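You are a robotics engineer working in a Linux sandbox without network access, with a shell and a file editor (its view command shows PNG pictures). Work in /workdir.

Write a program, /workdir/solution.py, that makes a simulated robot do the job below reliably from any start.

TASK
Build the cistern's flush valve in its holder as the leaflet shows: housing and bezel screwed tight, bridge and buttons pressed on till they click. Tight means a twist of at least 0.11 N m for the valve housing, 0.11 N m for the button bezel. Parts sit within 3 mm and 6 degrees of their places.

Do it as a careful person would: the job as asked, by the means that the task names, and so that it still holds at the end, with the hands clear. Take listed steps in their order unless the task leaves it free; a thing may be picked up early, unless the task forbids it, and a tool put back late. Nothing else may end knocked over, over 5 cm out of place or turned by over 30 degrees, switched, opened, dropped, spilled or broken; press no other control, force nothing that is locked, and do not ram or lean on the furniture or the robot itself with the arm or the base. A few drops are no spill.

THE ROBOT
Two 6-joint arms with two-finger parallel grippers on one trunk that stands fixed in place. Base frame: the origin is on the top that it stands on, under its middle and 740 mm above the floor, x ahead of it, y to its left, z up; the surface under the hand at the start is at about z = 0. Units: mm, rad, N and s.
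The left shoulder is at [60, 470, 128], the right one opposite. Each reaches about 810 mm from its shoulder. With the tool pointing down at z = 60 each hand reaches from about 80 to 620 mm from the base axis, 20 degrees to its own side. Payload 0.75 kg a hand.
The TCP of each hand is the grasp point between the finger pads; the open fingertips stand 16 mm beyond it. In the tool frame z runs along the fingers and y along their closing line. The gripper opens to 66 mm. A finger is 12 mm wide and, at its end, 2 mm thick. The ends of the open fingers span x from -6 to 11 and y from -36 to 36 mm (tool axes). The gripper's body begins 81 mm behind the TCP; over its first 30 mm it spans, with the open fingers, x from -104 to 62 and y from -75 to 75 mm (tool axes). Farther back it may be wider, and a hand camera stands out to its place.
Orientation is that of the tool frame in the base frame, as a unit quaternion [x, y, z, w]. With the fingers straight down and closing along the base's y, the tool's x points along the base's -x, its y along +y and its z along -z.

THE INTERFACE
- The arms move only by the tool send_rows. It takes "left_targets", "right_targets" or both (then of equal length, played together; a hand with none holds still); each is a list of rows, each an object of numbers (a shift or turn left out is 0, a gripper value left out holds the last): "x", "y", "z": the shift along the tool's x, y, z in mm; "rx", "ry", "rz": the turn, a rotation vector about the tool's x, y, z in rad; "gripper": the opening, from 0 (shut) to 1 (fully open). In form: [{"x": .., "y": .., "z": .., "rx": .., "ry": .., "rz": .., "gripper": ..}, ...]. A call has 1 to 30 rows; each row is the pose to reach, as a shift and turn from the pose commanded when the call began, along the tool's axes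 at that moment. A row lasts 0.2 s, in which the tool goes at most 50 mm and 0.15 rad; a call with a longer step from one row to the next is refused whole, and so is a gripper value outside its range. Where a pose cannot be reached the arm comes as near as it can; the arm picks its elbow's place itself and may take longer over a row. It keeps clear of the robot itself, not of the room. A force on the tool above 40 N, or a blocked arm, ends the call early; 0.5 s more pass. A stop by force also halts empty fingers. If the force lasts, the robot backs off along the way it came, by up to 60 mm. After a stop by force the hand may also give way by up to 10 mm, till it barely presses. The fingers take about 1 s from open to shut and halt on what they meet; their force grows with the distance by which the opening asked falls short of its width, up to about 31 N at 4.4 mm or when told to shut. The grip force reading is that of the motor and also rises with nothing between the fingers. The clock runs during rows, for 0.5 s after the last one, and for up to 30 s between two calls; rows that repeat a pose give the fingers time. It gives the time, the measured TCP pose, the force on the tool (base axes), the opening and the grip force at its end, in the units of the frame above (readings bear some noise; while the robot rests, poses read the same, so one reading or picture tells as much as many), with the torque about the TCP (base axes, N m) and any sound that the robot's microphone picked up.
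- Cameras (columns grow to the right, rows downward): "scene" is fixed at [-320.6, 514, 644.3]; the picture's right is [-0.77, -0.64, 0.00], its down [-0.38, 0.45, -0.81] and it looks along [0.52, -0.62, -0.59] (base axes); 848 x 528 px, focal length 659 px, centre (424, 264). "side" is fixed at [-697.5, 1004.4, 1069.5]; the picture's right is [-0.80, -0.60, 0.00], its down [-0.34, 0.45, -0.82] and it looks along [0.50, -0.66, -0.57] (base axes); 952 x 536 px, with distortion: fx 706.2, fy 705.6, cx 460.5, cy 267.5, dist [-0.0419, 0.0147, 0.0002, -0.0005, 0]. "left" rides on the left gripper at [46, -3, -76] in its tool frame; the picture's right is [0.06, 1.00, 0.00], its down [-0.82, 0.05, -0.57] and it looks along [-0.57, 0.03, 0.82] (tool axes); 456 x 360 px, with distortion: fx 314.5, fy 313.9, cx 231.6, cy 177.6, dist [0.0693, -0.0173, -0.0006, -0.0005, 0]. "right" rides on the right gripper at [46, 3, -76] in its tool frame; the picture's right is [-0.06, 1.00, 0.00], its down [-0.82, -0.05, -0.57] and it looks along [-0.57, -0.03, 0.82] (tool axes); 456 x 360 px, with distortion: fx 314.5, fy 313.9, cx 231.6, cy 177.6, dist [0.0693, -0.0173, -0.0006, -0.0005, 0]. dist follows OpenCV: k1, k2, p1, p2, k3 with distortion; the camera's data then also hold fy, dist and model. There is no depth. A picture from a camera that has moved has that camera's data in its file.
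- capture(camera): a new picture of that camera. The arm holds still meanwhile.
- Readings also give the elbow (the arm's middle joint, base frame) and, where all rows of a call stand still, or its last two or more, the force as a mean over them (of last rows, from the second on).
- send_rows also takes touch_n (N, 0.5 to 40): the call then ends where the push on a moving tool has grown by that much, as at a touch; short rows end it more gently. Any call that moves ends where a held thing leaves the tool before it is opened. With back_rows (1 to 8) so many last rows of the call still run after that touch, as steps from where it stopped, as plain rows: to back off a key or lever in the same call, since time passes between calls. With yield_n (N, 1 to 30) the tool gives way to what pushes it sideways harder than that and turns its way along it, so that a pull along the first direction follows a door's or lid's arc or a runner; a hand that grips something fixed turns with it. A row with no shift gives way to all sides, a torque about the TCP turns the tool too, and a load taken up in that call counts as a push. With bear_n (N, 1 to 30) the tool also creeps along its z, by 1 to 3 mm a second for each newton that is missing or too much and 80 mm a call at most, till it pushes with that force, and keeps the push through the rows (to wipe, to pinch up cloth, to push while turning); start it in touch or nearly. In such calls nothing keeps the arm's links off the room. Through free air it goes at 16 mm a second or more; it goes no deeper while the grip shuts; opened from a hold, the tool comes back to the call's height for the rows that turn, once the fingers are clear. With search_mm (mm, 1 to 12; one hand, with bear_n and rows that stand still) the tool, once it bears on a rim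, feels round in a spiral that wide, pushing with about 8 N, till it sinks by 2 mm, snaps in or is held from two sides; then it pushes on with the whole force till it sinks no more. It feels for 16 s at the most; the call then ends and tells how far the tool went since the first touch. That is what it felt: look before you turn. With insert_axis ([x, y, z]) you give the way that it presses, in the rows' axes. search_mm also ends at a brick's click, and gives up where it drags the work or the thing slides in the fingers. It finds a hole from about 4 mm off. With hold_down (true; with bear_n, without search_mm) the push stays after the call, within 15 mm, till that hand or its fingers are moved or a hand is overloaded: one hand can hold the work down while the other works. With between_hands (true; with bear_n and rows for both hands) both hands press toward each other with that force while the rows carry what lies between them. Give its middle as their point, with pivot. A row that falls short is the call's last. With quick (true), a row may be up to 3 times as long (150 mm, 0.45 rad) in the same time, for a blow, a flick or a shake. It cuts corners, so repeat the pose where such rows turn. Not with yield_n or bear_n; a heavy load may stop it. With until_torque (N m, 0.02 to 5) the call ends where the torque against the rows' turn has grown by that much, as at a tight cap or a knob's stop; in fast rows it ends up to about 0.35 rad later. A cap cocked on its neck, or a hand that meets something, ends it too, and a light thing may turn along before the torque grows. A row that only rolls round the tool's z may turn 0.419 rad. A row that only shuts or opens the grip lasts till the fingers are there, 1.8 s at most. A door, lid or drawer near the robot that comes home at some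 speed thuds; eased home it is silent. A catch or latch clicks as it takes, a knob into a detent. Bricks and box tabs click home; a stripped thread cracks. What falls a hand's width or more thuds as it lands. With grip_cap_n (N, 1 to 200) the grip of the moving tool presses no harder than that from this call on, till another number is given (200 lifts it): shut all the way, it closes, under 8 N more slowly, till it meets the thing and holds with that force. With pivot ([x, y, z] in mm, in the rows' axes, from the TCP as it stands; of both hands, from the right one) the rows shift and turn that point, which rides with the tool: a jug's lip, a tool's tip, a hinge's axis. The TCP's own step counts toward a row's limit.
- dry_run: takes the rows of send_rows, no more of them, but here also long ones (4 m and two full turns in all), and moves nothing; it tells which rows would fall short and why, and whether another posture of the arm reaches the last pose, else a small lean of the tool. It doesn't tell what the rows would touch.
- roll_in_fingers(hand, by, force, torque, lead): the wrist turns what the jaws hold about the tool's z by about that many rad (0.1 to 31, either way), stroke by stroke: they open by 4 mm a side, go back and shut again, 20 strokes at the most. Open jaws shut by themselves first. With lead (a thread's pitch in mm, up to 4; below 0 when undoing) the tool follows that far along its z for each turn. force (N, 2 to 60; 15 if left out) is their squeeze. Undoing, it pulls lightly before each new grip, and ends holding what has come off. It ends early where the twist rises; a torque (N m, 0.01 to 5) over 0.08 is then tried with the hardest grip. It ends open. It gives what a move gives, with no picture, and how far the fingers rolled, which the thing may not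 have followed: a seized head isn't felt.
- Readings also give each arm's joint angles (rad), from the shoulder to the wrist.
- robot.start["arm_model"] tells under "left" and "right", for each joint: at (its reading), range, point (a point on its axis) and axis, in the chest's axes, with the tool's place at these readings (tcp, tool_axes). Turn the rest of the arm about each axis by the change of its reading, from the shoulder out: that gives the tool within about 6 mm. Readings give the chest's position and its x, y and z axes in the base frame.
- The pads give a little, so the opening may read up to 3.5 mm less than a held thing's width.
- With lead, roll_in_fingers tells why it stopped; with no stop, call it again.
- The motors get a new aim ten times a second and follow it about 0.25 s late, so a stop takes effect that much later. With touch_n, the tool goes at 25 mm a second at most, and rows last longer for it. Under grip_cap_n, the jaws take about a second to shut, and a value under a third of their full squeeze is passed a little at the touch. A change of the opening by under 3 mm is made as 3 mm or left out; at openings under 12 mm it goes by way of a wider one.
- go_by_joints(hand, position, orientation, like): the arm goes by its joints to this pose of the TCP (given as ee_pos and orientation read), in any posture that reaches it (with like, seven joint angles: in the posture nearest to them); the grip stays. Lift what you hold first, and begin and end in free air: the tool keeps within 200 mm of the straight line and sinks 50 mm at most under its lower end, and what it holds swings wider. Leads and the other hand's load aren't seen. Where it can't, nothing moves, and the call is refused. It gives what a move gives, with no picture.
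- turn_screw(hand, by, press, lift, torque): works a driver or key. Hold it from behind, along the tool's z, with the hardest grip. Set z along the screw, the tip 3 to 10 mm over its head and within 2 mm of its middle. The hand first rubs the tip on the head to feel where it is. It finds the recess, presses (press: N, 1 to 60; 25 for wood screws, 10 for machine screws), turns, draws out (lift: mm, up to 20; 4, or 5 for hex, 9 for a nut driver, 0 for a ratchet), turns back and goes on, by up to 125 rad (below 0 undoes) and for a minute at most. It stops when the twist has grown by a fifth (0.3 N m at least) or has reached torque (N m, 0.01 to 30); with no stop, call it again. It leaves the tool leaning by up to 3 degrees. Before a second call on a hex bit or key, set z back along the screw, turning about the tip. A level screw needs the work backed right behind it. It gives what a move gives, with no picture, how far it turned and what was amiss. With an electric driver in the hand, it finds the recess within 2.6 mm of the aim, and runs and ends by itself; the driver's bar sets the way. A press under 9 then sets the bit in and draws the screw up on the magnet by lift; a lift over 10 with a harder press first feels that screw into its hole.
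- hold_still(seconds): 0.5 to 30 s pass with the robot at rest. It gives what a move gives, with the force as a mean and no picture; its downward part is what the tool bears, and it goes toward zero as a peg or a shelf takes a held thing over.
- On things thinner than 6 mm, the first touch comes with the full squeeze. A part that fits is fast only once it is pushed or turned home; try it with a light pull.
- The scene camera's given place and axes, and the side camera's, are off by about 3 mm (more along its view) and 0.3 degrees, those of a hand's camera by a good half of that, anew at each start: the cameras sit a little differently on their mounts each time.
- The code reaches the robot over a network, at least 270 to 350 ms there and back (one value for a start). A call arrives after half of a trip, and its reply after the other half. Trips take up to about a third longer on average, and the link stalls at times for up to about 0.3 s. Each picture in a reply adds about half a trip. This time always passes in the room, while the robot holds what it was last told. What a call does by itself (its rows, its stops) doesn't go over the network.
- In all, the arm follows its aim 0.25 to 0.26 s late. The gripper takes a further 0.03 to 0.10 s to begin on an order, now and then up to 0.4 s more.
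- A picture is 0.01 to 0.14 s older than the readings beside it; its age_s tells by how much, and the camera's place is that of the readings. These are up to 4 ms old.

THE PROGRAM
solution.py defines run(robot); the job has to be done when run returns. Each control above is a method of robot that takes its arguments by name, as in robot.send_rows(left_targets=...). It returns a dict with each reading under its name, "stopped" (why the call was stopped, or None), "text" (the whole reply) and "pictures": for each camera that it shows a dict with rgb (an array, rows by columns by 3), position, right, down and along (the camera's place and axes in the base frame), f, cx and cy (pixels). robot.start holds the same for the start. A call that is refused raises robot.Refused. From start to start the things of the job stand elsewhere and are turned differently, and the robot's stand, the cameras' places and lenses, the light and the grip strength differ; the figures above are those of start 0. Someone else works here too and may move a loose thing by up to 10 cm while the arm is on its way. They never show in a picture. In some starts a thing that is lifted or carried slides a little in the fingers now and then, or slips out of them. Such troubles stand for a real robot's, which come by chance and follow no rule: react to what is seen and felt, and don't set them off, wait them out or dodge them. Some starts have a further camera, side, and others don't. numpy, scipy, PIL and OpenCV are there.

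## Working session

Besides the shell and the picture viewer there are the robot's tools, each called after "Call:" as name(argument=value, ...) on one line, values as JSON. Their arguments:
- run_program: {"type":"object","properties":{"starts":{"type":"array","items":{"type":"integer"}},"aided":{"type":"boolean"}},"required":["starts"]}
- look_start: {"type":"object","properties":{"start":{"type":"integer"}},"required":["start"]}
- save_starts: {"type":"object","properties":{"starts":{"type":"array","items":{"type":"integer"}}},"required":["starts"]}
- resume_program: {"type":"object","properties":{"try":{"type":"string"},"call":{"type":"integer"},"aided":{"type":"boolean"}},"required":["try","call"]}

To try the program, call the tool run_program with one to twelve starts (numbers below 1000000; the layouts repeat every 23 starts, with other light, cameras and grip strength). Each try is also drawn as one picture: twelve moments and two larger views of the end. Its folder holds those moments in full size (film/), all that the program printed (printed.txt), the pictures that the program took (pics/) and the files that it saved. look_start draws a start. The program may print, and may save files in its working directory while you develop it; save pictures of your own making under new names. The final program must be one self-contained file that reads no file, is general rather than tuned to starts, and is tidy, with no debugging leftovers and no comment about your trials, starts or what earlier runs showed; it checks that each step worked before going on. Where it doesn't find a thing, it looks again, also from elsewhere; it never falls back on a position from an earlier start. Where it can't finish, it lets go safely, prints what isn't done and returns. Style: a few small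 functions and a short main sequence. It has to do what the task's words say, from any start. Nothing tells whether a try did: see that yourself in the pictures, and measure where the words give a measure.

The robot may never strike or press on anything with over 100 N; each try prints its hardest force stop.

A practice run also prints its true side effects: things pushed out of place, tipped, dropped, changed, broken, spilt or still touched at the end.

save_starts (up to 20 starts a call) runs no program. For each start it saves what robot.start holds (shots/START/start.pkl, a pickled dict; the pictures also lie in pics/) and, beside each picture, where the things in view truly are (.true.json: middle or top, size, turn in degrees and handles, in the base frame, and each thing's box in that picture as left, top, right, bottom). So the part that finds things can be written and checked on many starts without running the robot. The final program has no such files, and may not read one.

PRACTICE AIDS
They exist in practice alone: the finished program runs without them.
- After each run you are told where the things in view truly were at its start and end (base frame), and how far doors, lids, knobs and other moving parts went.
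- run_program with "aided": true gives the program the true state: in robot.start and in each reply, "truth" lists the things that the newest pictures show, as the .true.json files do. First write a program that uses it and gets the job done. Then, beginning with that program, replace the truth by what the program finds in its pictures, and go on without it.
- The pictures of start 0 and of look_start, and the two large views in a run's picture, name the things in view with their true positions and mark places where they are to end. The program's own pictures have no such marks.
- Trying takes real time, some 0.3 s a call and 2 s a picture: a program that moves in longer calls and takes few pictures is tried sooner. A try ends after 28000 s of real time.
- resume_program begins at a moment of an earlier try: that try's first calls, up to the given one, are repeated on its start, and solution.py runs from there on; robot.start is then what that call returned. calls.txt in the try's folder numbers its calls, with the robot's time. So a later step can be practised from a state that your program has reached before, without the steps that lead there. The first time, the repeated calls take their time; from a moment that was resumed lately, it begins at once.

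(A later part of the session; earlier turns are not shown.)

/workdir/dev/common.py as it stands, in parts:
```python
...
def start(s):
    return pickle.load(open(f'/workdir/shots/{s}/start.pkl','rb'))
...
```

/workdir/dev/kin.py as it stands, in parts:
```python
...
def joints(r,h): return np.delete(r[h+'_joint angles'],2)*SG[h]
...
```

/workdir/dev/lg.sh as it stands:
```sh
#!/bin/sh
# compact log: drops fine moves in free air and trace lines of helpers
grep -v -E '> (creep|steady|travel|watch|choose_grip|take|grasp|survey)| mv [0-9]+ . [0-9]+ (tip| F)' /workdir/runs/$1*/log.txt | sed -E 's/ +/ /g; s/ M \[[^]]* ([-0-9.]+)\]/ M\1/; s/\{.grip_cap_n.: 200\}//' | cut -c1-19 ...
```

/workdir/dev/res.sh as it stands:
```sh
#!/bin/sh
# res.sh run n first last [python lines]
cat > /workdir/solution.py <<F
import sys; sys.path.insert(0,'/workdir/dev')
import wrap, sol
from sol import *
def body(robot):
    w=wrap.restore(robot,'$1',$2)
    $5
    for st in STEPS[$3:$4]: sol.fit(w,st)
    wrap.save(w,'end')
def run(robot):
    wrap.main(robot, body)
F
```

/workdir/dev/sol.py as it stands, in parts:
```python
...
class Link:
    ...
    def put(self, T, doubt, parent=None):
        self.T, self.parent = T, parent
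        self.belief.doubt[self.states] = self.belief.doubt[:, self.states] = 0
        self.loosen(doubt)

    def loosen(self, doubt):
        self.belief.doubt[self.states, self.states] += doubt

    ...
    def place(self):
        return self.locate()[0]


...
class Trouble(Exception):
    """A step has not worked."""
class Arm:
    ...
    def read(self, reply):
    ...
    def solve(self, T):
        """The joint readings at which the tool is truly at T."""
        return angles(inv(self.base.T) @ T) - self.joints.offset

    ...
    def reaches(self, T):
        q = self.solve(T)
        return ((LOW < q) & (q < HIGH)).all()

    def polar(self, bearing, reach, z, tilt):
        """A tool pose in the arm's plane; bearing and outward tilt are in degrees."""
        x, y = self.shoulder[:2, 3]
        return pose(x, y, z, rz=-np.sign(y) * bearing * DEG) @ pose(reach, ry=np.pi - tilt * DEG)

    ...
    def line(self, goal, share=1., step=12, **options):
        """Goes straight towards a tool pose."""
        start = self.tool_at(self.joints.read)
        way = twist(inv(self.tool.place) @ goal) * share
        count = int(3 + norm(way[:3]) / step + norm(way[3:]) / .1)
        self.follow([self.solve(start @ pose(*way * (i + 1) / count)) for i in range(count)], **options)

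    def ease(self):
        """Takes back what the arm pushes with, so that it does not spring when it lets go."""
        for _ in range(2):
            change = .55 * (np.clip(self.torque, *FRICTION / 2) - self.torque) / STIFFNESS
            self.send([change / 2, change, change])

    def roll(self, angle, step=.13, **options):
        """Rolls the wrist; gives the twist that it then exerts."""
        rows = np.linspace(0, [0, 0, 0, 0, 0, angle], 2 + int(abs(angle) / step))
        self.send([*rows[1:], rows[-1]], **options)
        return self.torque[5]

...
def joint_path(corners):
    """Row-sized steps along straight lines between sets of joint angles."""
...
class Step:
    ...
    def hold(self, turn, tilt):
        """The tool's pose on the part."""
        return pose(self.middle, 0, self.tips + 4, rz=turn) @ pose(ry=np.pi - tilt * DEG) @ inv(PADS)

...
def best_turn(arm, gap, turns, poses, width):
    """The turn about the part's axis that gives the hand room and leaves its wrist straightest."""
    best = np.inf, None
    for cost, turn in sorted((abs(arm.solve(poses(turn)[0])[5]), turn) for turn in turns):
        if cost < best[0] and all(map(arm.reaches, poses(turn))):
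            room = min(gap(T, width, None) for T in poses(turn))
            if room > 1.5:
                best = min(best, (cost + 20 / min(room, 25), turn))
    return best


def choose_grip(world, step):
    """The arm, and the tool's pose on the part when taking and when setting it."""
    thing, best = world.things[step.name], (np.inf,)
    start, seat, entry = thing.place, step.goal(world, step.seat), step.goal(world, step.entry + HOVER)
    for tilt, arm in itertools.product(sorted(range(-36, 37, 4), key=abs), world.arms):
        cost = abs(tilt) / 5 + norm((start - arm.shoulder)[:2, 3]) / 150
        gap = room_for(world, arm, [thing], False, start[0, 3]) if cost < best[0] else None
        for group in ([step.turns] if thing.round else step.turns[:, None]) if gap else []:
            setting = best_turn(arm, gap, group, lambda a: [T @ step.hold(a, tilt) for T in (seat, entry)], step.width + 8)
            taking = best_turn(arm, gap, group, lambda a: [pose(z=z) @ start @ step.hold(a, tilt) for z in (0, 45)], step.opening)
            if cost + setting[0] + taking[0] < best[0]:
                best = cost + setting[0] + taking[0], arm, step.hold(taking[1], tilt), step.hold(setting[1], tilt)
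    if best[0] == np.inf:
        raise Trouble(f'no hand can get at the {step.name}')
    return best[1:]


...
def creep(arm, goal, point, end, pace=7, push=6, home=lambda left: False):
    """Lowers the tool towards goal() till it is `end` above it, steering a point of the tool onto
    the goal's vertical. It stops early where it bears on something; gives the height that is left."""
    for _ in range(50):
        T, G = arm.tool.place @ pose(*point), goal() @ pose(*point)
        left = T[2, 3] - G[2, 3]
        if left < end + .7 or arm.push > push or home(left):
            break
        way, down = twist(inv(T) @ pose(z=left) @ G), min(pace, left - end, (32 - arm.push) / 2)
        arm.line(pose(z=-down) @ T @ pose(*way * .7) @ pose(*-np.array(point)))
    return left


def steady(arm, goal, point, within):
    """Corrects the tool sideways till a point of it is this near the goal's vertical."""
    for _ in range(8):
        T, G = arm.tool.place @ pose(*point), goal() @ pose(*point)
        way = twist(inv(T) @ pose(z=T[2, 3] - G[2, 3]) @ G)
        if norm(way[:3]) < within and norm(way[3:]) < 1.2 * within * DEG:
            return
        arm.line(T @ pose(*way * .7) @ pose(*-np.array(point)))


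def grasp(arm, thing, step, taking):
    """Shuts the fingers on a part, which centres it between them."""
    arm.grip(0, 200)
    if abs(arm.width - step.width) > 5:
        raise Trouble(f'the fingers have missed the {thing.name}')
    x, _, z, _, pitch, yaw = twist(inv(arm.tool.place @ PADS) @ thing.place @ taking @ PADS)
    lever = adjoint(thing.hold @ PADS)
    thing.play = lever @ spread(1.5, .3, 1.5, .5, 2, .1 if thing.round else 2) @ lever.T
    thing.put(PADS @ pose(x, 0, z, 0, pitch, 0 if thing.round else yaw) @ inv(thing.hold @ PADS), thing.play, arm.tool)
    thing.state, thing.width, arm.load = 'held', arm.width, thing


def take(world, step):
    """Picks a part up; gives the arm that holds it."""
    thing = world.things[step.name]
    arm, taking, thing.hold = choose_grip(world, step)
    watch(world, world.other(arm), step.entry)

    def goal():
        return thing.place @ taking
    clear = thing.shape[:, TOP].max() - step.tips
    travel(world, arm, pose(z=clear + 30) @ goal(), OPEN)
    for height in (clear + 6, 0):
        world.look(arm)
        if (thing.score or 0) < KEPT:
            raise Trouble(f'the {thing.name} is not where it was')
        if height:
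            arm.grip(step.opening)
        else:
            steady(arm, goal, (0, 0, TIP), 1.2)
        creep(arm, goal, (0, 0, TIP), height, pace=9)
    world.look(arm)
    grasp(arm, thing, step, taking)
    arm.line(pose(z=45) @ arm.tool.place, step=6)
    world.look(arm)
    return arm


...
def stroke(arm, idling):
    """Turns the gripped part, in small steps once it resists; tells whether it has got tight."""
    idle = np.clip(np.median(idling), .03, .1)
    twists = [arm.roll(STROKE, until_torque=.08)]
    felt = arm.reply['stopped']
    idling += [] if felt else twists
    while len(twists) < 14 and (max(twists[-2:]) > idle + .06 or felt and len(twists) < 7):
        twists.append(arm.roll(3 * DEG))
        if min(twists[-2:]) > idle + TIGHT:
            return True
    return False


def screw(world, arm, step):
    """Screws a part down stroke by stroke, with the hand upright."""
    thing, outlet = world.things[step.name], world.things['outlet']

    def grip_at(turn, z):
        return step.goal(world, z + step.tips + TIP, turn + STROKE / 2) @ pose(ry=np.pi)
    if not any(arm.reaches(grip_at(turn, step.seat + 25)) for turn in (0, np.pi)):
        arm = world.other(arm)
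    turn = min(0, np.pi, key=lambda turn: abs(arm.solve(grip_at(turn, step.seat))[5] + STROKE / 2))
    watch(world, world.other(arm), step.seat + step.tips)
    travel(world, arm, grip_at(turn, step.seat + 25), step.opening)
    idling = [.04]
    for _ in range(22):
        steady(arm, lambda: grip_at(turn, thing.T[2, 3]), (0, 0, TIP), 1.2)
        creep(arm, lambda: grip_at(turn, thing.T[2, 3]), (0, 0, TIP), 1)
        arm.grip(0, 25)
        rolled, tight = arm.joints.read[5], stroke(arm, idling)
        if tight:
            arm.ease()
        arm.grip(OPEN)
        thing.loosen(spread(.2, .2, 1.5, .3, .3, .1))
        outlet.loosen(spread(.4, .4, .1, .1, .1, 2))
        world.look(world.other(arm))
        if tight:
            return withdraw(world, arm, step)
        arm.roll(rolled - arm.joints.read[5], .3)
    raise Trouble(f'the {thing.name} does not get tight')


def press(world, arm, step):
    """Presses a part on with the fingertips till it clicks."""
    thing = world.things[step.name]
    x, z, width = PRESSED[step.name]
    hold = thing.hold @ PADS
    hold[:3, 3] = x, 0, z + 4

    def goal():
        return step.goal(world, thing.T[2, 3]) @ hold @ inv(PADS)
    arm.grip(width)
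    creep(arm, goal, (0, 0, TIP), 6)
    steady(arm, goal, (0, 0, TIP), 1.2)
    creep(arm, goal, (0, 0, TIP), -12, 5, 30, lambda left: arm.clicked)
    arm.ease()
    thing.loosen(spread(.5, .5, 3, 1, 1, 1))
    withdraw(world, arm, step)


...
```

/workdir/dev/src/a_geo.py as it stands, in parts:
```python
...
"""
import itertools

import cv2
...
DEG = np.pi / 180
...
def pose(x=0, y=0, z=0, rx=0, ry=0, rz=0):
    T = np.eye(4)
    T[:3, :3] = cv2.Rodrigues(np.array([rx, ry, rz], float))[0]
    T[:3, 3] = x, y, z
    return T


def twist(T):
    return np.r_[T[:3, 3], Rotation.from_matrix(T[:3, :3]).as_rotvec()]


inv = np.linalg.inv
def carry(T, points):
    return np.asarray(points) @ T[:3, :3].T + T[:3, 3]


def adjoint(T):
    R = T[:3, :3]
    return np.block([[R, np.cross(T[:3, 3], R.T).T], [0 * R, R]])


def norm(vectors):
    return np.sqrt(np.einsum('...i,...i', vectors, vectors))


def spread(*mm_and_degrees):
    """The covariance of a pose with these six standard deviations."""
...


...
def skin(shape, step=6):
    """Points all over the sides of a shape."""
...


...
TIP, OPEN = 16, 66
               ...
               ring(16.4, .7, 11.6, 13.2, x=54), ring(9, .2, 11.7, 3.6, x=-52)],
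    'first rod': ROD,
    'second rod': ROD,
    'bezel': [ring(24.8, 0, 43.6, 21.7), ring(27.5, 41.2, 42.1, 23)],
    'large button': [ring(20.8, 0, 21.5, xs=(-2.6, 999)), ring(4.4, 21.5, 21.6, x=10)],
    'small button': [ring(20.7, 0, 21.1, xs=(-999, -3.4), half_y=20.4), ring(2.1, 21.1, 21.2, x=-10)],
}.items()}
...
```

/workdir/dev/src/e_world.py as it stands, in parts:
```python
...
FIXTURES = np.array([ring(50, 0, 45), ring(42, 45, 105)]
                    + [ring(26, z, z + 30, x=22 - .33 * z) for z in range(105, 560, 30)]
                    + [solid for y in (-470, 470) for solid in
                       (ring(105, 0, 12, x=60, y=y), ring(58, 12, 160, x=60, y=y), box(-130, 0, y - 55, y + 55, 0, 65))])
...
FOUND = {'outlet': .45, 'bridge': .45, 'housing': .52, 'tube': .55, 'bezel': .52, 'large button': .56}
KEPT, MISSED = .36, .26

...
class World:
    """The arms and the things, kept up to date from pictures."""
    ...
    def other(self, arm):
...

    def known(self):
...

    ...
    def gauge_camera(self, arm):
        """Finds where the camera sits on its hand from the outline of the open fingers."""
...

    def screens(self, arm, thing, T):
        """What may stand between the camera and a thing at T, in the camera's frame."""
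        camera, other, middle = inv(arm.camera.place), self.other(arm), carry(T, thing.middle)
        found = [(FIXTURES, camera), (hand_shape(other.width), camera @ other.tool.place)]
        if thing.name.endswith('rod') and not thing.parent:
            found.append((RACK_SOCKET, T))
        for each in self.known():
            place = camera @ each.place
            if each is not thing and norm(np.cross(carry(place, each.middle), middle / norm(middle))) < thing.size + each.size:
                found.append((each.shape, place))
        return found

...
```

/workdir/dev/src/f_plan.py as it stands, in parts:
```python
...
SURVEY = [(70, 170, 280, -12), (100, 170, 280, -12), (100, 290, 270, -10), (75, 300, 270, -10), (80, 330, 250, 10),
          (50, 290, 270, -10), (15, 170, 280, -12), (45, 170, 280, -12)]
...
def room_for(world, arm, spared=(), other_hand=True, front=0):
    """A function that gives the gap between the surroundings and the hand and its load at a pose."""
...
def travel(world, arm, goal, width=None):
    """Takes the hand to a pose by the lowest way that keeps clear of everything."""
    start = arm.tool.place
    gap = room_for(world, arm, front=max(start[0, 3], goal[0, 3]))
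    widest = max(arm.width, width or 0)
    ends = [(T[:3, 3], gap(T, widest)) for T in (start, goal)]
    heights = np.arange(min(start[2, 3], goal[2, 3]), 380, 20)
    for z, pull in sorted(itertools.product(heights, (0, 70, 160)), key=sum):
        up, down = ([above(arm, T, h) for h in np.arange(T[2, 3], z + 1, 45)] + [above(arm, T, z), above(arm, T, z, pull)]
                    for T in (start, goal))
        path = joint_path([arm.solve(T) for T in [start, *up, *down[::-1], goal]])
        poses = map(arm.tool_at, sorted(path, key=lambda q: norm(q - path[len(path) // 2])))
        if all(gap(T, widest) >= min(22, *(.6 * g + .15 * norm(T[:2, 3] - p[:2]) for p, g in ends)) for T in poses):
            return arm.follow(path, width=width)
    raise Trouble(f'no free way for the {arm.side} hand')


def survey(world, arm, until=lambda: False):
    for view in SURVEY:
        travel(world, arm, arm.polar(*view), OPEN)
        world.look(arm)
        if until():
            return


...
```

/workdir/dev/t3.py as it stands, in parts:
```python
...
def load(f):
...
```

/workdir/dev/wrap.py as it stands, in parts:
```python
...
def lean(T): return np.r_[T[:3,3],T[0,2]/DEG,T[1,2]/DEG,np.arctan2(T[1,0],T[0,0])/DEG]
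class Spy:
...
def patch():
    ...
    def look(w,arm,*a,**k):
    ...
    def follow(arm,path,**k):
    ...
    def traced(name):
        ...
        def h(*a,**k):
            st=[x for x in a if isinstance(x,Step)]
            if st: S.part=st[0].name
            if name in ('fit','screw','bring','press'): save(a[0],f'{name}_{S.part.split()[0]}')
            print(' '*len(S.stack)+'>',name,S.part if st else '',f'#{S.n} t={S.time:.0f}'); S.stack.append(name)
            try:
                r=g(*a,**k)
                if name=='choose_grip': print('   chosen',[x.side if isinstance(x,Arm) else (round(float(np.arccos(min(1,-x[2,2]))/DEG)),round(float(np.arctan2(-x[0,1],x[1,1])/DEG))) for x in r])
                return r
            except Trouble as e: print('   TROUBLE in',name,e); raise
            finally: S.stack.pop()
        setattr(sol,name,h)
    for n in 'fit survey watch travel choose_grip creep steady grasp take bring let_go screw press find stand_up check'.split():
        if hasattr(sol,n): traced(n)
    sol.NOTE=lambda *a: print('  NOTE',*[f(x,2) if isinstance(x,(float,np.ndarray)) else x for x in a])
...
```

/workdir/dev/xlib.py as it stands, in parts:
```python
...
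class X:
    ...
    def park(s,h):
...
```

```bash
cd /workdir/dev; cp -r src src_old; cat > src/g_steps.py <<'E'
# ---------------------------------------------------------------- the steps and their grips

PADS, TIPS = pose(2.5, 0, TIP - 4), np.array([0, 0, TIP])
HOVER, THREAD, STROKE, TIGHT = 18, 6, 100 * DEG, .17


@dataclasses.dataclass
class Step:
    """A part is held across `width` with the fingertips at the height `tips`. It goes to `x` on the
    outlet, meets its guide with its foot at the height `entry` and comes to rest at `seat`."""
    name: str
    width: float
    tips: float
    x: float
    entry: float
    seat: float
    joint: str = 'loose'
    middle: float = 0        # where along its x a button is held
    pressed: tuple = None    # where the fingertips press it: x, z and their opening
    spot: np.ndarray = None  # a place on the table to go to instead of the outlet

    def hold(self, turn, tilt):
        """The tool's pose on the part."""
        return pose(self.middle, 0, self.tips + 4, rz=turn * DEG) @ pose(ry=np.pi - tilt * DEG) @ inv(PADS)

    def goal(self, world, z=0):
        """The part's pose so high above its seat."""
        base = world.things['outlet'].place if self.spot is None else self.spot
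        return base @ pose(self.x, 0, self.seat + z)


STEPS = [Step('seal', 17.6, 7, 0, 78, 38.3, 'snug'),
         Step('piston', 15, 69, 0, 78, 56.5),
         Step('housing', 58.2, 93, 0, 144, 44.3, 'screw'),
         Step('tube', 24.5, 92, 54, 57, 38),
         Step('float', 31.4, 20, -52, 159, 78),
         Step('collar', 19.4, 4, -52, 159, 114.3),
         Step('bridge', 49.7, 14, 0, 159, 140.3, 'click', pressed=(0, 11.6, 55)),
         Step('first rod', 12.9, 32, -10, 174, 152.3),
         Step('second rod', 12.9, 32, 10, 174, 152.3),
         Step('bezel', 55, 30, 0, 197, 168.3, 'screw'),
         Step('small button', 40.8, 14, 0, 206, 194, 'click', -5, (-11, 21.1, 0)),
         Step('large button', 41.6, 14, 0, 206, 194, 'click', 1, (10, 21.5, 0))]


def best_turn(arm, gap, turns, poses, width):
    """The turn about the part's axis that gives the hand room and leaves its wrist straightest."""
    best = np.inf, None
    level = [turn for turn in turns if abs(poses(turn)[0][2, 1]) < .15]
    for cost, turn in sorted((abs(arm.solve(poses(turn)[0])[5]), turn) for turn in level):
        if cost < best[0] and all(map(arm.reaches, poses(turn))):
            room = min(gap(T, min(width, OPEN), None) for T in poses(turn))
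            if room > 1.5:
                best = min(best, (cost + max(20 / room - 1, 0), turn))
    return best


def choose_grip(world, step, start):
    """The arm, and the tool's pose on the part when taking it at `start` and when setting it."""
    thing, least, best = world.things[step.name], np.inf, None
    ends = step.goal(world), step.goal(world, step.entry - step.seat + HOVER)
    turns, upright = np.arange(0, 360, 180 if step.middle else 15), start[2, 2] > .9
    gap = room_for(world, world.arms[0], [thing], False, start[0, 3])
    for tilt, arm in itertools.product(sorted(range(-36, 37, 4) if upright else range(-60, 61, 3), key=abs), world.arms):
        cost = abs(tilt) / 5 * upright + norm((start - arm.shoulder)[:2, 3]) / 150
        for group in [] if cost > least else [turns] if thing.round else turns[:, None]:
            setting = best_turn(arm, gap, group, lambda a: [T @ step.hold(a, tilt) for T in ends], step.width + 8)
            if cost + setting[0] < least:
                taking = best_turn(arm, gap, group, lambda a: [pose(z=z) @ start @ step.hold(a, tilt) for z in (0, 45)],
                                   step.width + 18)
                if cost + setting[0] + taking[0] < least:
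                    least, best = cost + setting[0] + taking[0], (arm, step.hold(taking[1], tilt), step.hold(setting[1], tilt))
    return best


def plan(world, step):
    """The next move of a part and its grip: to its place, or to a spot from where a hand can take it there."""
    thing, outlet = world.things[step.name], world.things['outlet'].place
    if grip := choose_grip(world, step, thing.place) if thing.place[2, 2] > .9 else None:
        return step, grip
    taken = np.vstack([skin(FIXTURES)] + [carry(each.place, each.skin) for each in world.known() if each is not thing])
    spots = [xy for xy in itertools.product(range(-10, 240, 60), range(-300, 301, 60))
             if norm(taken - [*xy, 0]).min() > 35 + norm(thing.skin[:, :2]).max()]
    for xy, yaw in itertools.product(sorted(spots, key=lambda xy: norm(xy - outlet[:2, 3])), (0, 60, -60)[:3 - 2 * thing.round]):
        spot = pose(*xy, rz=twist(outlet)[5] + yaw * DEG)
        stopover = dataclasses.replace(step, x=0, entry=0, seat=0, joint='loose', spot=spot)
        if (grip := choose_grip(world, stopover, thing.place)) and choose_grip(world, step, spot):
            return stopover, grip
    raise Trouble(f'no hand can get at the {step.name}')


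# ---------------------------------------------------------------- taking and setting

def creep(arm, goal, point, end, pace=7, push=6, until=lambda left: False):
    """Lowers the tool towards goal() till it is `end` above it, steering a point of the tool onto
    the goal's vertical. It stops early where it bears on something; gives the height that is left."""
    for _ in range(50):
        T, G = arm.tool.place @ pose(*point), goal() @ pose(*point)
        left = T[2, 3] - G[2, 3]
        if left < end + 1 or arm.push > push or until(left):
            break
        way, down = twist(inv(T) @ pose(z=left) @ G), min(pace, left - end, (33 - arm.push) / 2)
        arm.line(pose(z=-down) @ T @ pose(*way * .7) @ pose(*-point))
    return left


def steady(arm, goal, point, within=1.2):
    """Corrects the tool sideways till a point of it is this near the goal's vertical."""
    height = carry(arm.tool.place, point)[2]
    for _ in range(6):
        T, G = arm.tool.place @ pose(*point), goal() @ pose(*point)
        way = twist(inv(T) @ pose(z=max(height, T[2, 3]) - G[2, 3]) @ G)
        if norm((T - G)[:2, 3]) < within and norm(way[3:]) < 1.2 * within * DEG:
            return
        arm.line(T @ pose(*way * .7) @ pose(*-point))


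def grasp(arm, thing, step, taking):
    """Shuts the fingers on a part, which centres it between them."""
    arm.grip(0)
    if abs(arm.width - step.width) > 5:
        raise Trouble(f'the fingers have missed the {thing.name}')
    x, _, z, _, pitch, yaw = twist(inv(arm.tool.place @ PADS) @ thing.place @ taking @ PADS)
    lever = adjoint(thing.hold @ PADS)
    thing.play = lever @ spread(1.5, .3, 1.5, .5, 2, .1 if thing.round else 2) @ lever.T
    thing.put(PADS @ pose(x, 0, z, 0, pitch, 0 if thing.round else yaw) @ inv(thing.hold @ PADS), thing.play, arm.tool)
    thing.state, thing.width, arm.load = 'held', arm.width, thing


def take(world, arm, step, taking):
    """Comes down over a part, making sure on the way that it is still there, and grips it."""
    thing, seen_at = world.things[step.name], world.things[step.name].place

    def goal():
        return thing.place @ taking
    clear = carry(seen_at, thing.skin)[:, 2].max() - carry(goal(), TIPS)[2]
    watch(world, world.other(arm), step.entry, seen_at)
    travel(world, arm, pose(z=clear + 30) @ goal(), OPEN)
    for height in (clear + 8, 0, None):
        world.look(arm)
        if (thing.score or 0) < MISSED or norm((thing.place - seen_at)[:3, 3]) > 15:
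            raise Trouble(f'the {thing.name} is not where it was')
        if height:
            arm.grip(step.width + 18)
        elif height == 0:
            steady(arm, goal, TIPS)
        if height is not None and creep(arm, goal, TIPS, height, 11) > height + 5:
            raise Trouble(f'the fingers have come down on something at the {thing.name}')
    grasp(arm, thing, step, taking)


def look_at_load(world, arm, cameras):
    """Finds anew how the part sits in the fingers, as it may have slid."""
    for wide in (1, 12):
        arm.load.loosen(wide * arm.load.play)
        if world.sees(arm.load, cameras):
            return


def bring(world, arm, step):
    """Lifts the held part and carries it over its place."""
    arm.line(pose(z=45) @ arm.tool.place, step=8)
    look_at_load(world, arm, [arm])
    travel(world, arm, step.goal(world, step.entry - step.seat + HOVER) @ inv(arm.load.T))
    if step.spot is None:
        watch(world, world.other(arm), step.entry)


def lower(world, arm, step):
    """Lines the held part up with its place and lowers it till it is home."""
    thing, depth, arm.clicked = arm.load, step.entry - step.seat, False

    def goal():
        return step.goal(world) @ inv(thing.T)

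    def ends(left):
        caught = left > depth - 2.5 and arm.push > 7 and step.joint != 'snug'
        return caught or arm.clicked and step.joint == 'click' or left < 1.5 and arm.push > 3 and step.joint == 'loose'
    for _ in range(4):
        for height in (10, 5):
            look_at_load(world, arm, [arm, world.other(arm)])
            creep(arm, goal, thing.T[:3, 3], depth + height, 6)
        steady(arm, goal, thing.T[:3, 3], 1)
        left = creep(arm, goal, thing.T[:3, 3], -4, 7, {'screw': 6, 'snug': 28}.get(step.joint, 16), ends)
        if left < (2.5 if step.joint != 'click' else 6):
            return
        arm.ease()
        arm.line(pose(z=8) @ arm.tool.place)
    raise Trouble(f'the {thing.name} does not go into its place')


def let_go(world, arm, step):
    thing, outlet = arm.load, world.things['outlet']
    arm.ease()
    doubt = spread(1, 1, 2.5, 1.5, 1.5, .1 if thing.round else 2)
    if step.spot is None:
        thing.put(pose(step.x, 0, step.seat), doubt, outlet)
        outlet.loosen(spread(.4, .4, .1, .2, .2, 1))
    else:
        thing.put(step.spot, doubt + spread(3, 3, 0, 0, 0, 0))
    thing.state, arm.load = 'set' if thing.parent else 'loose', None
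    arm.grip(step.width + 10)
    withdraw(arm, thing)


def withdraw(arm, thing):
    """Raises the fingertips clear of a part."""
    rise = carry(thing.place, thing.skin)[:, 2].max() + 22 - carry(arm.tool.place, TIPS)[2]
    arm.line(pose(z=max(rise, 5)) @ arm.tool.place, step=8)


def check(world, step, low, high):
    """Makes sure by eye that a part stands on its place, within these heights over its seat."""
    thing = world.things[step.name]
    if not world.sees(thing, world.arms):
        thing.loosen(spread(3, 3, 8, 4, 4, .1 if thing.round else 5))
        if not world.sees(thing, world.arms):
            thing.state = 'lost'
            raise Trouble(f'the {thing.name} is not seen in its place')
    x, y, z, *turn = twist(inv(step.goal(world)) @ thing.place)
    if np.hypot(x, y) > 3 or not low < z < high or norm(np.array(turn[:3 - thing.round])) > 6 * DEG:
        raise Trouble(f'the {thing.name} does not sit in its place')


# ---------------------------------------------------------------- screwing and pressing

def stroke(arm, idling):
    """Turns the gripped part, in small steps once it resists; tells whether it has got tight."""
    idle = np.clip(np.median(idling), .03, .1)
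    twists = [arm.roll(STROKE, until_torque=.08)]
    felt = arm.reply['stopped']
    idling += [] if felt else twists
    while len(twists) < 14 and (max(twists[-2:]) > idle + .06 or felt and len(twists) < 7):
        twists.append(arm.roll(3 * DEG))
        if min(twists[-2:]) > idle + TIGHT:
            return True
    return False


def screw(world, step):
    """Screws a part down stroke by stroke, with the hand upright and its fingers beside the float's rod."""
    thing, idling = world.things[step.name], [.04]

    def grip(turn, z=0):
        sunk = np.clip(thing.T[2, 3] - step.seat, -THREAD, 0)
        return step.goal(world, sunk + z + step.tips + TIP) @ pose(rz=turn + STROKE / 2) @ pose(ry=np.pi)
    arm, turn = min(itertools.product(world.arms, (0, np.pi)), key=lambda choice: (
        not choice[0].reaches(grip(choice[1], 22)), norm((choice[0].tool.place - thing.place)[:2, 3]),
        abs(choice[0].solve(grip(choice[1]))[5] + STROKE / 2)))
    watch(world, world.other(arm), step.entry)
    travel(world, arm, grip(turn, 26), OPEN)
    for _ in range(22):
        steady(arm, lambda: grip(turn), TIPS)
        creep(arm, lambda: grip(turn), TIPS, 1, 10)
        arm.grip(0, 25)
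        rolled, tight = arm.joints.read[5], stroke(arm, idling)
        if tight:
            arm.ease()
        arm.grip(OPEN)
        thing.loosen(spread(.2, .2, 1.5, .3, .3, .1))
        world.things['outlet'].loosen(spread(.4, .4, .1, .1, .1, 2))
        world.look(world.other(arm))
        if tight:
            return withdraw(arm, thing)
        arm.roll(rolled - arm.joints.read[5], .35)
    raise Trouble(f'the {thing.name} does not get tight')


def press(world, arm, step):
    """Presses a part on with the fingertips till it clicks."""
    thing, (x, z, width) = world.things[step.name], step.pressed
    pads = thing.hold @ PADS
    pads[:3, 3] = x, 0, z + 4

    def goal():
        return step.goal(world) @ pads @ inv(PADS)
    arm.grip(width)
    creep(arm, goal, TIPS, 12, 10)
    steady(arm, goal, TIPS)
    creep(arm, goal, TIPS, -8, 5, 29, lambda _: arm.clicked)
    arm.ease()
    thing.loosen(spread(.5, .5, 3, 1, 1, 1))
    withdraw(arm, thing)
    if not arm.clicked:
        raise Trouble(f'the {thing.name} has not clicked')


# ---------------------------------------------------------------- the job

def fit(world, step):
    """Does what is left to do of a step, and checks it."""
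    thing = world.things[step.name]
    while thing.state != 'set':
        find(world, thing)
        move, (arm, taking, thing.hold) = plan(world, step)
        take(world, arm, move, taking)
        bring(world, arm, move)
        lower(world, arm, move)
        let_go(world, arm, move)
    arm = min(world.arms, key=lambda arm: norm((arm.tool.place - thing.place)[:2, 3]))
    if step.joint == 'screw':
        check(world, step, -THREAD - 3, 3)
        screw(world, step)
    elif step.joint == 'click' and not arm.clicked:
        press(world, arm, step)
    sunk = THREAD * (step.joint == 'screw')
    check(world, step, -sunk - 3, -sunk + 2.5)


def begin(robot):
    world = World(robot)
    for arm in world.arms:
        back = arm.polar(abs(arm.joints.read[0]) / DEG, 170, 290, 0)
        arm.follow(joint_path([arm.joints.read, arm.solve(back), arm.solve(arm.polar(*SURVEY[-1]))]), width=OPEN)
        world.gauge_camera(arm)
    for arm in world.arms:
        survey(world, arm)
    return world


def run(robot):
    world = begin(robot)
    for step in STEPS:
        fit(world, step)
E
python3 - <<'E'
p='src/a_geo.py'; s=open(p).read()
s=s.replace("import itertools\n","import dataclasses\nimport itertools\n"); open(p,'w').write(s)
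p='src/f_plan.py'; s=open(p).read()
old=s[s.index("def survey("):]
s=s.replace(old,'''def park(world, arm):
    travel(world, arm, arm.polar(*SURVEY[-1]), OPEN)


def survey(world, arm, until=lambda: False):
    for view in SURVEY:
        if not until():
            travel(world, arm, arm.polar(*view), OPEN)
            world.look(arm)


def find(world, thing):
    """Looks all over the table for a lost thing, first on the side where it last was."""
    for arm in sorted(world.arms, key=lambda arm: norm((arm.shoulder - thing.place)[:2, 3])):
        if thing.state == 'lost':
            park(world, world.other(arm))
            survey(world, arm, lambda: thing.state != 'lost' and thing.sightings > 1)
    if thing.state == 'lost':
        raise Trouble(f'the {thing.name} is not to be seen')


def watch(world, arm, z, keep_off=None):
    """Brings the free hand to where its camera sees the valve at this height, unless it is in the way there."""
    x, y, _ = (world.things['outlet'].place - arm.shoulder)[:3, 3]
    station = arm.polar(abs(np.arctan2(y, x)) / DEG, np.hypot(x, y) - 185, max(z + 60, 170), 35)
    if keep_off is not None and norm(carry(station, [0, 0, -120])[:2] - keep_off[:2, 3]) < 240:
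        park(world, arm)
    elif norm((station - arm.tool.place)[:3, 3]) > 20:
        travel(world, arm, station, OPEN)


''')
s=s.replace("    heights = np.arange(min(start[2, 3], goal[2, 3]), 380, 20)\n","""    tallest = max([each.skin[:, 2].max() for each in world.things.values() if each.state in ('lost', 'loose')][2:], default=0)
    hanging = carry(arm.load.T, arm.load.skin)[:, 2].max() if arm.load else TIP
    heights = np.arange(max(min(start[2, 3], goal[2, 3]), tallest + hanging + 20), 380, 20)
""")
open(p,'w').write(s)
p='src/e_world.py'; s=open(p).read()
s=s.replace("    def screens(self",'''    def sees(self, thing, arms):
        """Looks with these hands; False where the thing should be in view and is not."""
        scores = []
        for arm in arms:
            self.look(arm)
            scores += [thing.score] * (thing.score is not None)
        return max(scores, default=1) > KEPT

    def screens(self''')
s=s.replace("KEPT, MISSED = .36, .26","KEPT, MISSED = .33, .26")
open(p,'w').write(s)
p='wrap.py'; s=open(p).read()
s=s.replace("if name=='choose_grip': print('   chosen',[","if name=='plan': print('   chosen',None if r[0].spot is None else lean(r[0].spot),[").replace("/DEG))) for x in r])","/DEG))) for x in r[1]])")
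s=s.replace("travel choose_grip creep","travel plan lower creep").replace("('fit','screw','bring','press')","('fit','screw','press')")
open(p,'w').write(s)
E
sed -i 's/choose_grip|take/plan|find|take/' lg.sh
sh mk.sh; sh res.sh 018_start0 634 10 12 "w.things['bezel'].T[2,3]=162.3"
```

```text
(no output)
```

Call:
resume_program(try="018_start0", call=634, aided=true)

```text
start 0: the program ran to its end; ended at 1143 s after 54 calls; force stops 0; side effects: none; picture: runs/019_start0/film.png
truly, at the start (base frame, mm): rubber seal middle [89.0, 183.0, 9.0], turned -86.0 degrees; valve piston middle [-16.0, 140.0, 44.0], turned -103.0 degrees; overflow tube middle [170.0, -242.0, 63.0], turned -90.0 degrees; float middle [198.0, 109.0, 18.0], turned -89.0 degrees; stop collar middle [167.0, 282.0, 7.0], turned -62.0 degrees; push rod middle [170.0, -152.0, 30.0], turned -90.0 degrees; push rod middle [170.0, -192.0, 30.0], turned -90.0 degrees; valve housing middle [76.0, 263.0, 55.0], turned -92.0 degrees; valve bridge middle [71.0, -193.0, 17.0], turned -82.0 degrees; button bezel middle [244.0, -350.0, 22.0], turned -86.0 degrees; large flush button middle [-43.0, -236.0, 11.0], turned -56.0 degrees; small flush button middle [162.0, -386.0, 11.0], turned -129.0 degrees; leaflet middle [452.0, 127.0, 133.0], turned -74.0 degrees; valve outlet middle [130.0, -6.0, 81.0], turned -90.0 degrees
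truly, at the end (base frame, mm): rubber seal middle [131.0, -1.0, 47.0], turned -30.0 degrees; valve piston middle [131.0, -1.0, 100.0], turned -44.0 degrees; overflow tube middle [128.0, -54.0, 93.0], turned -62.0 degrees; float middle [134.0, 51.0, 96.0], turned -101.0 degrees; stop collar middle [134.0, 51.0, 121.0], turned -82.0 degrees; push rod middle [130.0, -11.0, 174.0], turned -81.0 degrees; valve housing middle [131.0, -1.0, 93.0], turned -86.0 degrees; valve bridge middle [131.0, -6.0, 157.0], turned -93.0 degrees; button bezel middle [131.0, -1.0, 184.0], turned -39.0 degrees; large flush button middle [-43.0, -236.0, 11.0], turned -56.0 degrees; small flush button middle [162.0, -386.0, 11.0], turned -129.0 degrees; valve outlet middle [130.0, -6.0, 81.0], turned -93.0 degrees; leaflet middle [452.0, 127.0, 133.0], turned -74.0 degrees
```

```bash
cd /workdir; sh dev/lg.sh 019 | sed -E 's/ w [0-9.]+ $//'
```

```text
> fit small button #634 t=0
 chosen [ 50. -120. 0. 0. 0. -33.6] ['right', (4, 180), (4, 180)]
 ! 636 send_rows {'right hand out of reach, approached as far as the arm can': "row 22 (row 22: the arm would meet the robot's body; short by 17.0 mm and 0.017 rad)"} None
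 look 637 r small button loose 0.55/1.0/0 [391.7 49.9 -1.4 0.2 0.4 -34.9] true[383 52] z[0 22] tilt 0 yaw -36 
 ! 639 send_rows {'right hand out of reach, approached as far as the arm can': "row 1 (row 1: the arm would meet the robot's body; short by 3.0 mm and 0.017 rad)"} None
 ! 640 send_rows {'right hand out of reach, approached as far as the arm can': "row 1 (row 1: the arm would meet the robot's body; short by 4.0 mm and 0.017 rad)"} None
 ! 641 send_rows {'right hand out of reach, approached as far as the arm can': "row 1 (row 1: the arm would meet the robot's body; short by 4.0 mm and 0.017 rad)"} None
 ! 642 send_rows {'right hand out of reach, approached as far as the arm can': "row 1 (row 1: the arm would meet the robot's body; short by 4.0 mm and 0.017 rad)"} None
 ! 643 send_rows {'right hand out of reach, approached as far as the arm can': "row 1 (row 1: the arm would meet the robot's body; short by 4.0 mm and 0.017 rad)"} None
 ! 644 send_rows {'right hand out of reach, approached as far as the arm can': "row 1 (row 1: the arm would meet the robot's body; short by 4.0 mm and 0.017 rad)"} None
 ! 645 send_rows {'right hand out of reach, approached as far as the arm can': "row 1 (row 1: the arm would meet the robot's body; short by 4.0 mm and 0.017 rad)"} None
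 ! 646 send_rows {'right hand out of reach, approached as far as the arm can': "row 1 (row 1: the arm would meet the robot's body; short by 5.0 mm and 0.017 rad)"} None
 ! 647 send_rows {'right hand out of reach, approached as far as the arm can': "row 1 (row 1: the arm would meet the robot's body; short by 4.0 mm and 0.017 rad)"} None
 ! 648 send_rows {'right hand out of reach, approached as far as the arm can': "row 1 (row 1: the arm would meet the robot's body; short by 5.0 mm and 0.017 rad)"} None
 ! 649 send_rows {'right hand out of reach, approached as far as the arm can': "row 1 (row 1: the arm would meet the robot's body; short by 5.0 mm and 0.017 rad)"} None
 ! 650 send_rows {'right hand out of reach, approached as far as the arm can': "row 1 (row 1: the arm would meet the robot's body; short by 4.0 mm and 0.017 rad)"} None
 ! 651 send_rows {'right hand out of reach, approached as far as the arm can': "row 1 (row 1: the arm would meet the robot's body; short by 4.0 mm and 0.017 rad)"} None
 ! 652 send_rows {'right hand out of reach, approached as far as the arm can': "row 1 (row 1: the arm would meet the robot's body; short by 4.0 mm and 0.017 rad)"} None
 ! 653 send_rows {'right hand out of reach, approached as far as the arm can': "row 1 (row 1: the arm would meet the robot's body; short by 4.0 mm and 0.017 rad)"} None
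 ! 654 send_rows {'right hand out of reach, approached as far as the arm can': "row 1 (row 1: the arm would meet the robot's body; short by 3.0 mm and 0.017 rad)"} None
 ! 655 send_rows {'right hand out of reach, approached as far as the arm can': "row 1 (row 1: the arm would meet the robot's body; short by 4.0 mm and 0.017 rad)"} None
 ! 656 send_rows {'right hand out of reach, approached as far as the arm can': "row 1 (row 1: the arm would meet the robot's body; short by 4.0 mm and 0.017 rad)"} None
 ! 657 send_rows {'right hand out of reach, approached as far as the arm can': "row 1 (row 1: the arm would meet the robot's body; short by 4.0 mm and 0.017 rad)"} None
 ! 658 send_rows {'right hand out of reach, approached as far as the arm can': "row 1 (row 1: the arm would meet the robot's body; short by 4.0 mm and 0.017 rad)"} None
 ! 659 send_rows {'right hand out of reach, approached as far as the arm can': "row 1 (row 1: the arm would meet the robot's body; short by 5.0 mm and 0.017 rad)"} None
 ! 660 send_rows {'right hand out of reach, approached as far as the arm can': "row 1 (row 1: the arm would meet the robot's body; short by 3.0 mm and 0.017 rad)"} None
 ! 661 send_rows {'right hand out of reach, approached as far as the arm can': "row 1 (row 1: the arm would meet the robot's body; short by 4.0 mm and 0.017 rad)"} None
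 ! 662 send_rows {'right hand out of reach, approached as far as the arm can': "row 1 (row 1: the arm would meet the robot's body; short by 4.0 mm and 0.017 rad)"} None
 ! 663 send_rows {'right hand out of reach, approached as far as the arm can': "row 1 (row 1: the arm would meet the robot's body; short by 4.0 mm and 0.017 rad)"} None
 ! 664 send_rows {'right hand out of reach, approached as far as the arm can': "row 1 (row 1: the arm would meet the robot's body; short by 4.0 mm and 0.017 rad)"} None
 ! 665 send_rows {'right hand out of reach, approached as far as the arm can': "row 1 (row 1: the arm would meet the robot's body; short by 5.0 mm and 0.017 rad)"} None
 ! 666 send_rows {'right hand out of reach, approached as far as the arm can': "row 1 (row 1: the arm would meet the robot's body; short by 4.0 mm and 0.017 rad)"} None
 ! 667 send_rows {'right hand out of reach, approached as far as the arm can': "row 1 (row 1: the arm would meet the robot's body; short by 4.0 mm and 0.017 rad)"} None
 ! 668 send_rows {'right hand out of reach, approached as far as the arm can': "row 1 (row 1: the arm would meet the robot's body; short by 5.0 mm and 0.017 rad)"} None
 ! 669 send_rows {'right hand out of reach, approached as far as the arm can': "row 1 (row 1: the arm would meet the robot's body; short by 4.0 mm and 0.017 rad)"} None
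 ! 670 send_rows {'right hand out of reach, approached as far as the arm can': "row 1 (row 1: the arm would meet the robot's body; short by 4.0 mm and 0.017 rad)"} None
 ! 671 send_rows {'right hand out of reach, approached as far as the arm can': "row 1 (row 1: the arm would meet the robot's body; short by 4.0 mm and 0.017 rad)"} None
 ! 672 send_rows {'right hand out of reach, approached as far as the arm can': "row 1 (row 1: the arm would meet the robot's body; short by 4.0 mm and 0.017 rad)"} None
 ! 673 send_rows {'right hand out of reach, approached as far as the arm can': "row 1 (row 1: the arm would meet the robot's body; short by 4.0 mm and 0.017 rad)"} None
 ! 674 send_rows {'right hand out of reach, approached as far as the arm can': "row 1 (row 1: the arm would meet the robot's body; short by 4.0 mm and 0.017 rad)"} None
 ! 675 send_rows {'right hand out of reach, approached as far as the arm can': "row 1 (row 1: the arm would meet the robot's body; short by 4.0 mm and 0.017 rad)"} None
 ! 676 send_rows {'right hand out of reach, approached as far as the arm can': "row 1 (row 1: the arm would meet the robot's body; short by 4.0 mm and 0.017 rad)"} None
 ! 677 send_rows {'right hand out of reach, approached as far as the arm can': "row 1 (row 1: the arm would meet the robot's body; short by 4.0 mm and 0.017 rad)"} None
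 ! 678 send_rows {'right hand out of reach, approached as far as the arm can': "row 1 (row 1: the arm would meet the robot's body; short by 4.0 mm and 0.017 rad)"} None
 ! 679 send_rows {'right hand out of reach, approached as far as the arm can': "row 1 (row 1: the arm would meet the robot's body; short by 3.0 mm and 0.017 rad)"} None
 ! 680 send_rows {'right hand out of reach, approached as far as the arm can': "row 1 (row 1: the arm would meet the robot's body; short by 5.0 mm and 0.017 rad)"} None
 ! 681 send_rows {'right hand out of reach, approached as far as the arm can': "row 1 (row 1: the arm would meet the robot's body; short by 4.0 mm and 0.017 rad)"} None
 ! 682 send_rows {'right hand out of reach, approached as far as the arm can': "row 1 (row 1: the arm would meet the robot's body; short by 4.0 mm and 0.017 rad)"} None
 ! 683 send_rows {'right hand out of reach, approached as far as the arm can': "row 1 (row 1: the arm would meet the robot's body; short by 4.0 mm and 0.017 rad)"} None
 ! 684 send_rows {'right hand out of reach, approached as far as the arm can': "row 1 (row 1: the arm would meet the robot's body; short by 4.0 mm and 0.017 rad)"} None
 ! 685 send_rows {'right hand out of reach, approached as far as the arm can': "row 1 (row 1: the arm would meet the robot's body; short by 4.0 mm and 0.017 rad)"} None
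 ! 686 send_rows {'right hand out of reach, approached as far as the arm can': "row 1 (row 1: the arm would meet the robot's body; short by 4.0 mm and 0.017 rad)"} None
 ! 687 send_rows {'right hand out of reach, approached as far as the arm can': "row 1 (row 1: the arm would meet the robot's body; short by 4.0 mm and 0.017 rad)"} None
 ! 688 send_rows {'right hand out of reach, approached as far as the arm can': "row 1 (row 1: the arm would meet the robot's body; short by 4.0 mm and 0.017 rad)"} None
 TROUBLE in take the fingers have come down on something at the small button
 TROUBLE in fit the fingers have come down on something at the small button
Traceback (most recent call last):
 File "/workdir/dev/wrap.py", line 88, in main
 try: body(Spy(robot))
 ~~~~^^^^^^^^^^^^
 File "solution.py", line 7, in body
 for st in STEPS[10:12]: sol.fit(w,st)
 ~~~~~~~^^^^^^
 File "/workdir/dev/wrap.py", line 77, in h
 r=g(*a,**k)
 File "/workdir/dev/sol.py", line 1067, in fit
 take(world, arm, move, taking)
 ~~~~^^^^^^^^^^^^^^^^^^^^^^^^^^
 File "/workdir/dev/wrap.py", line 77, in h
 r=g(*a,**k)
 File "/workdir/dev/sol.py", line 919, in take
 raise Trouble(f'the fingers have come down on something at the {thing.name}')
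sol.Trouble: the fingers have come down on something at the small button
real time 40 cpu 9
```

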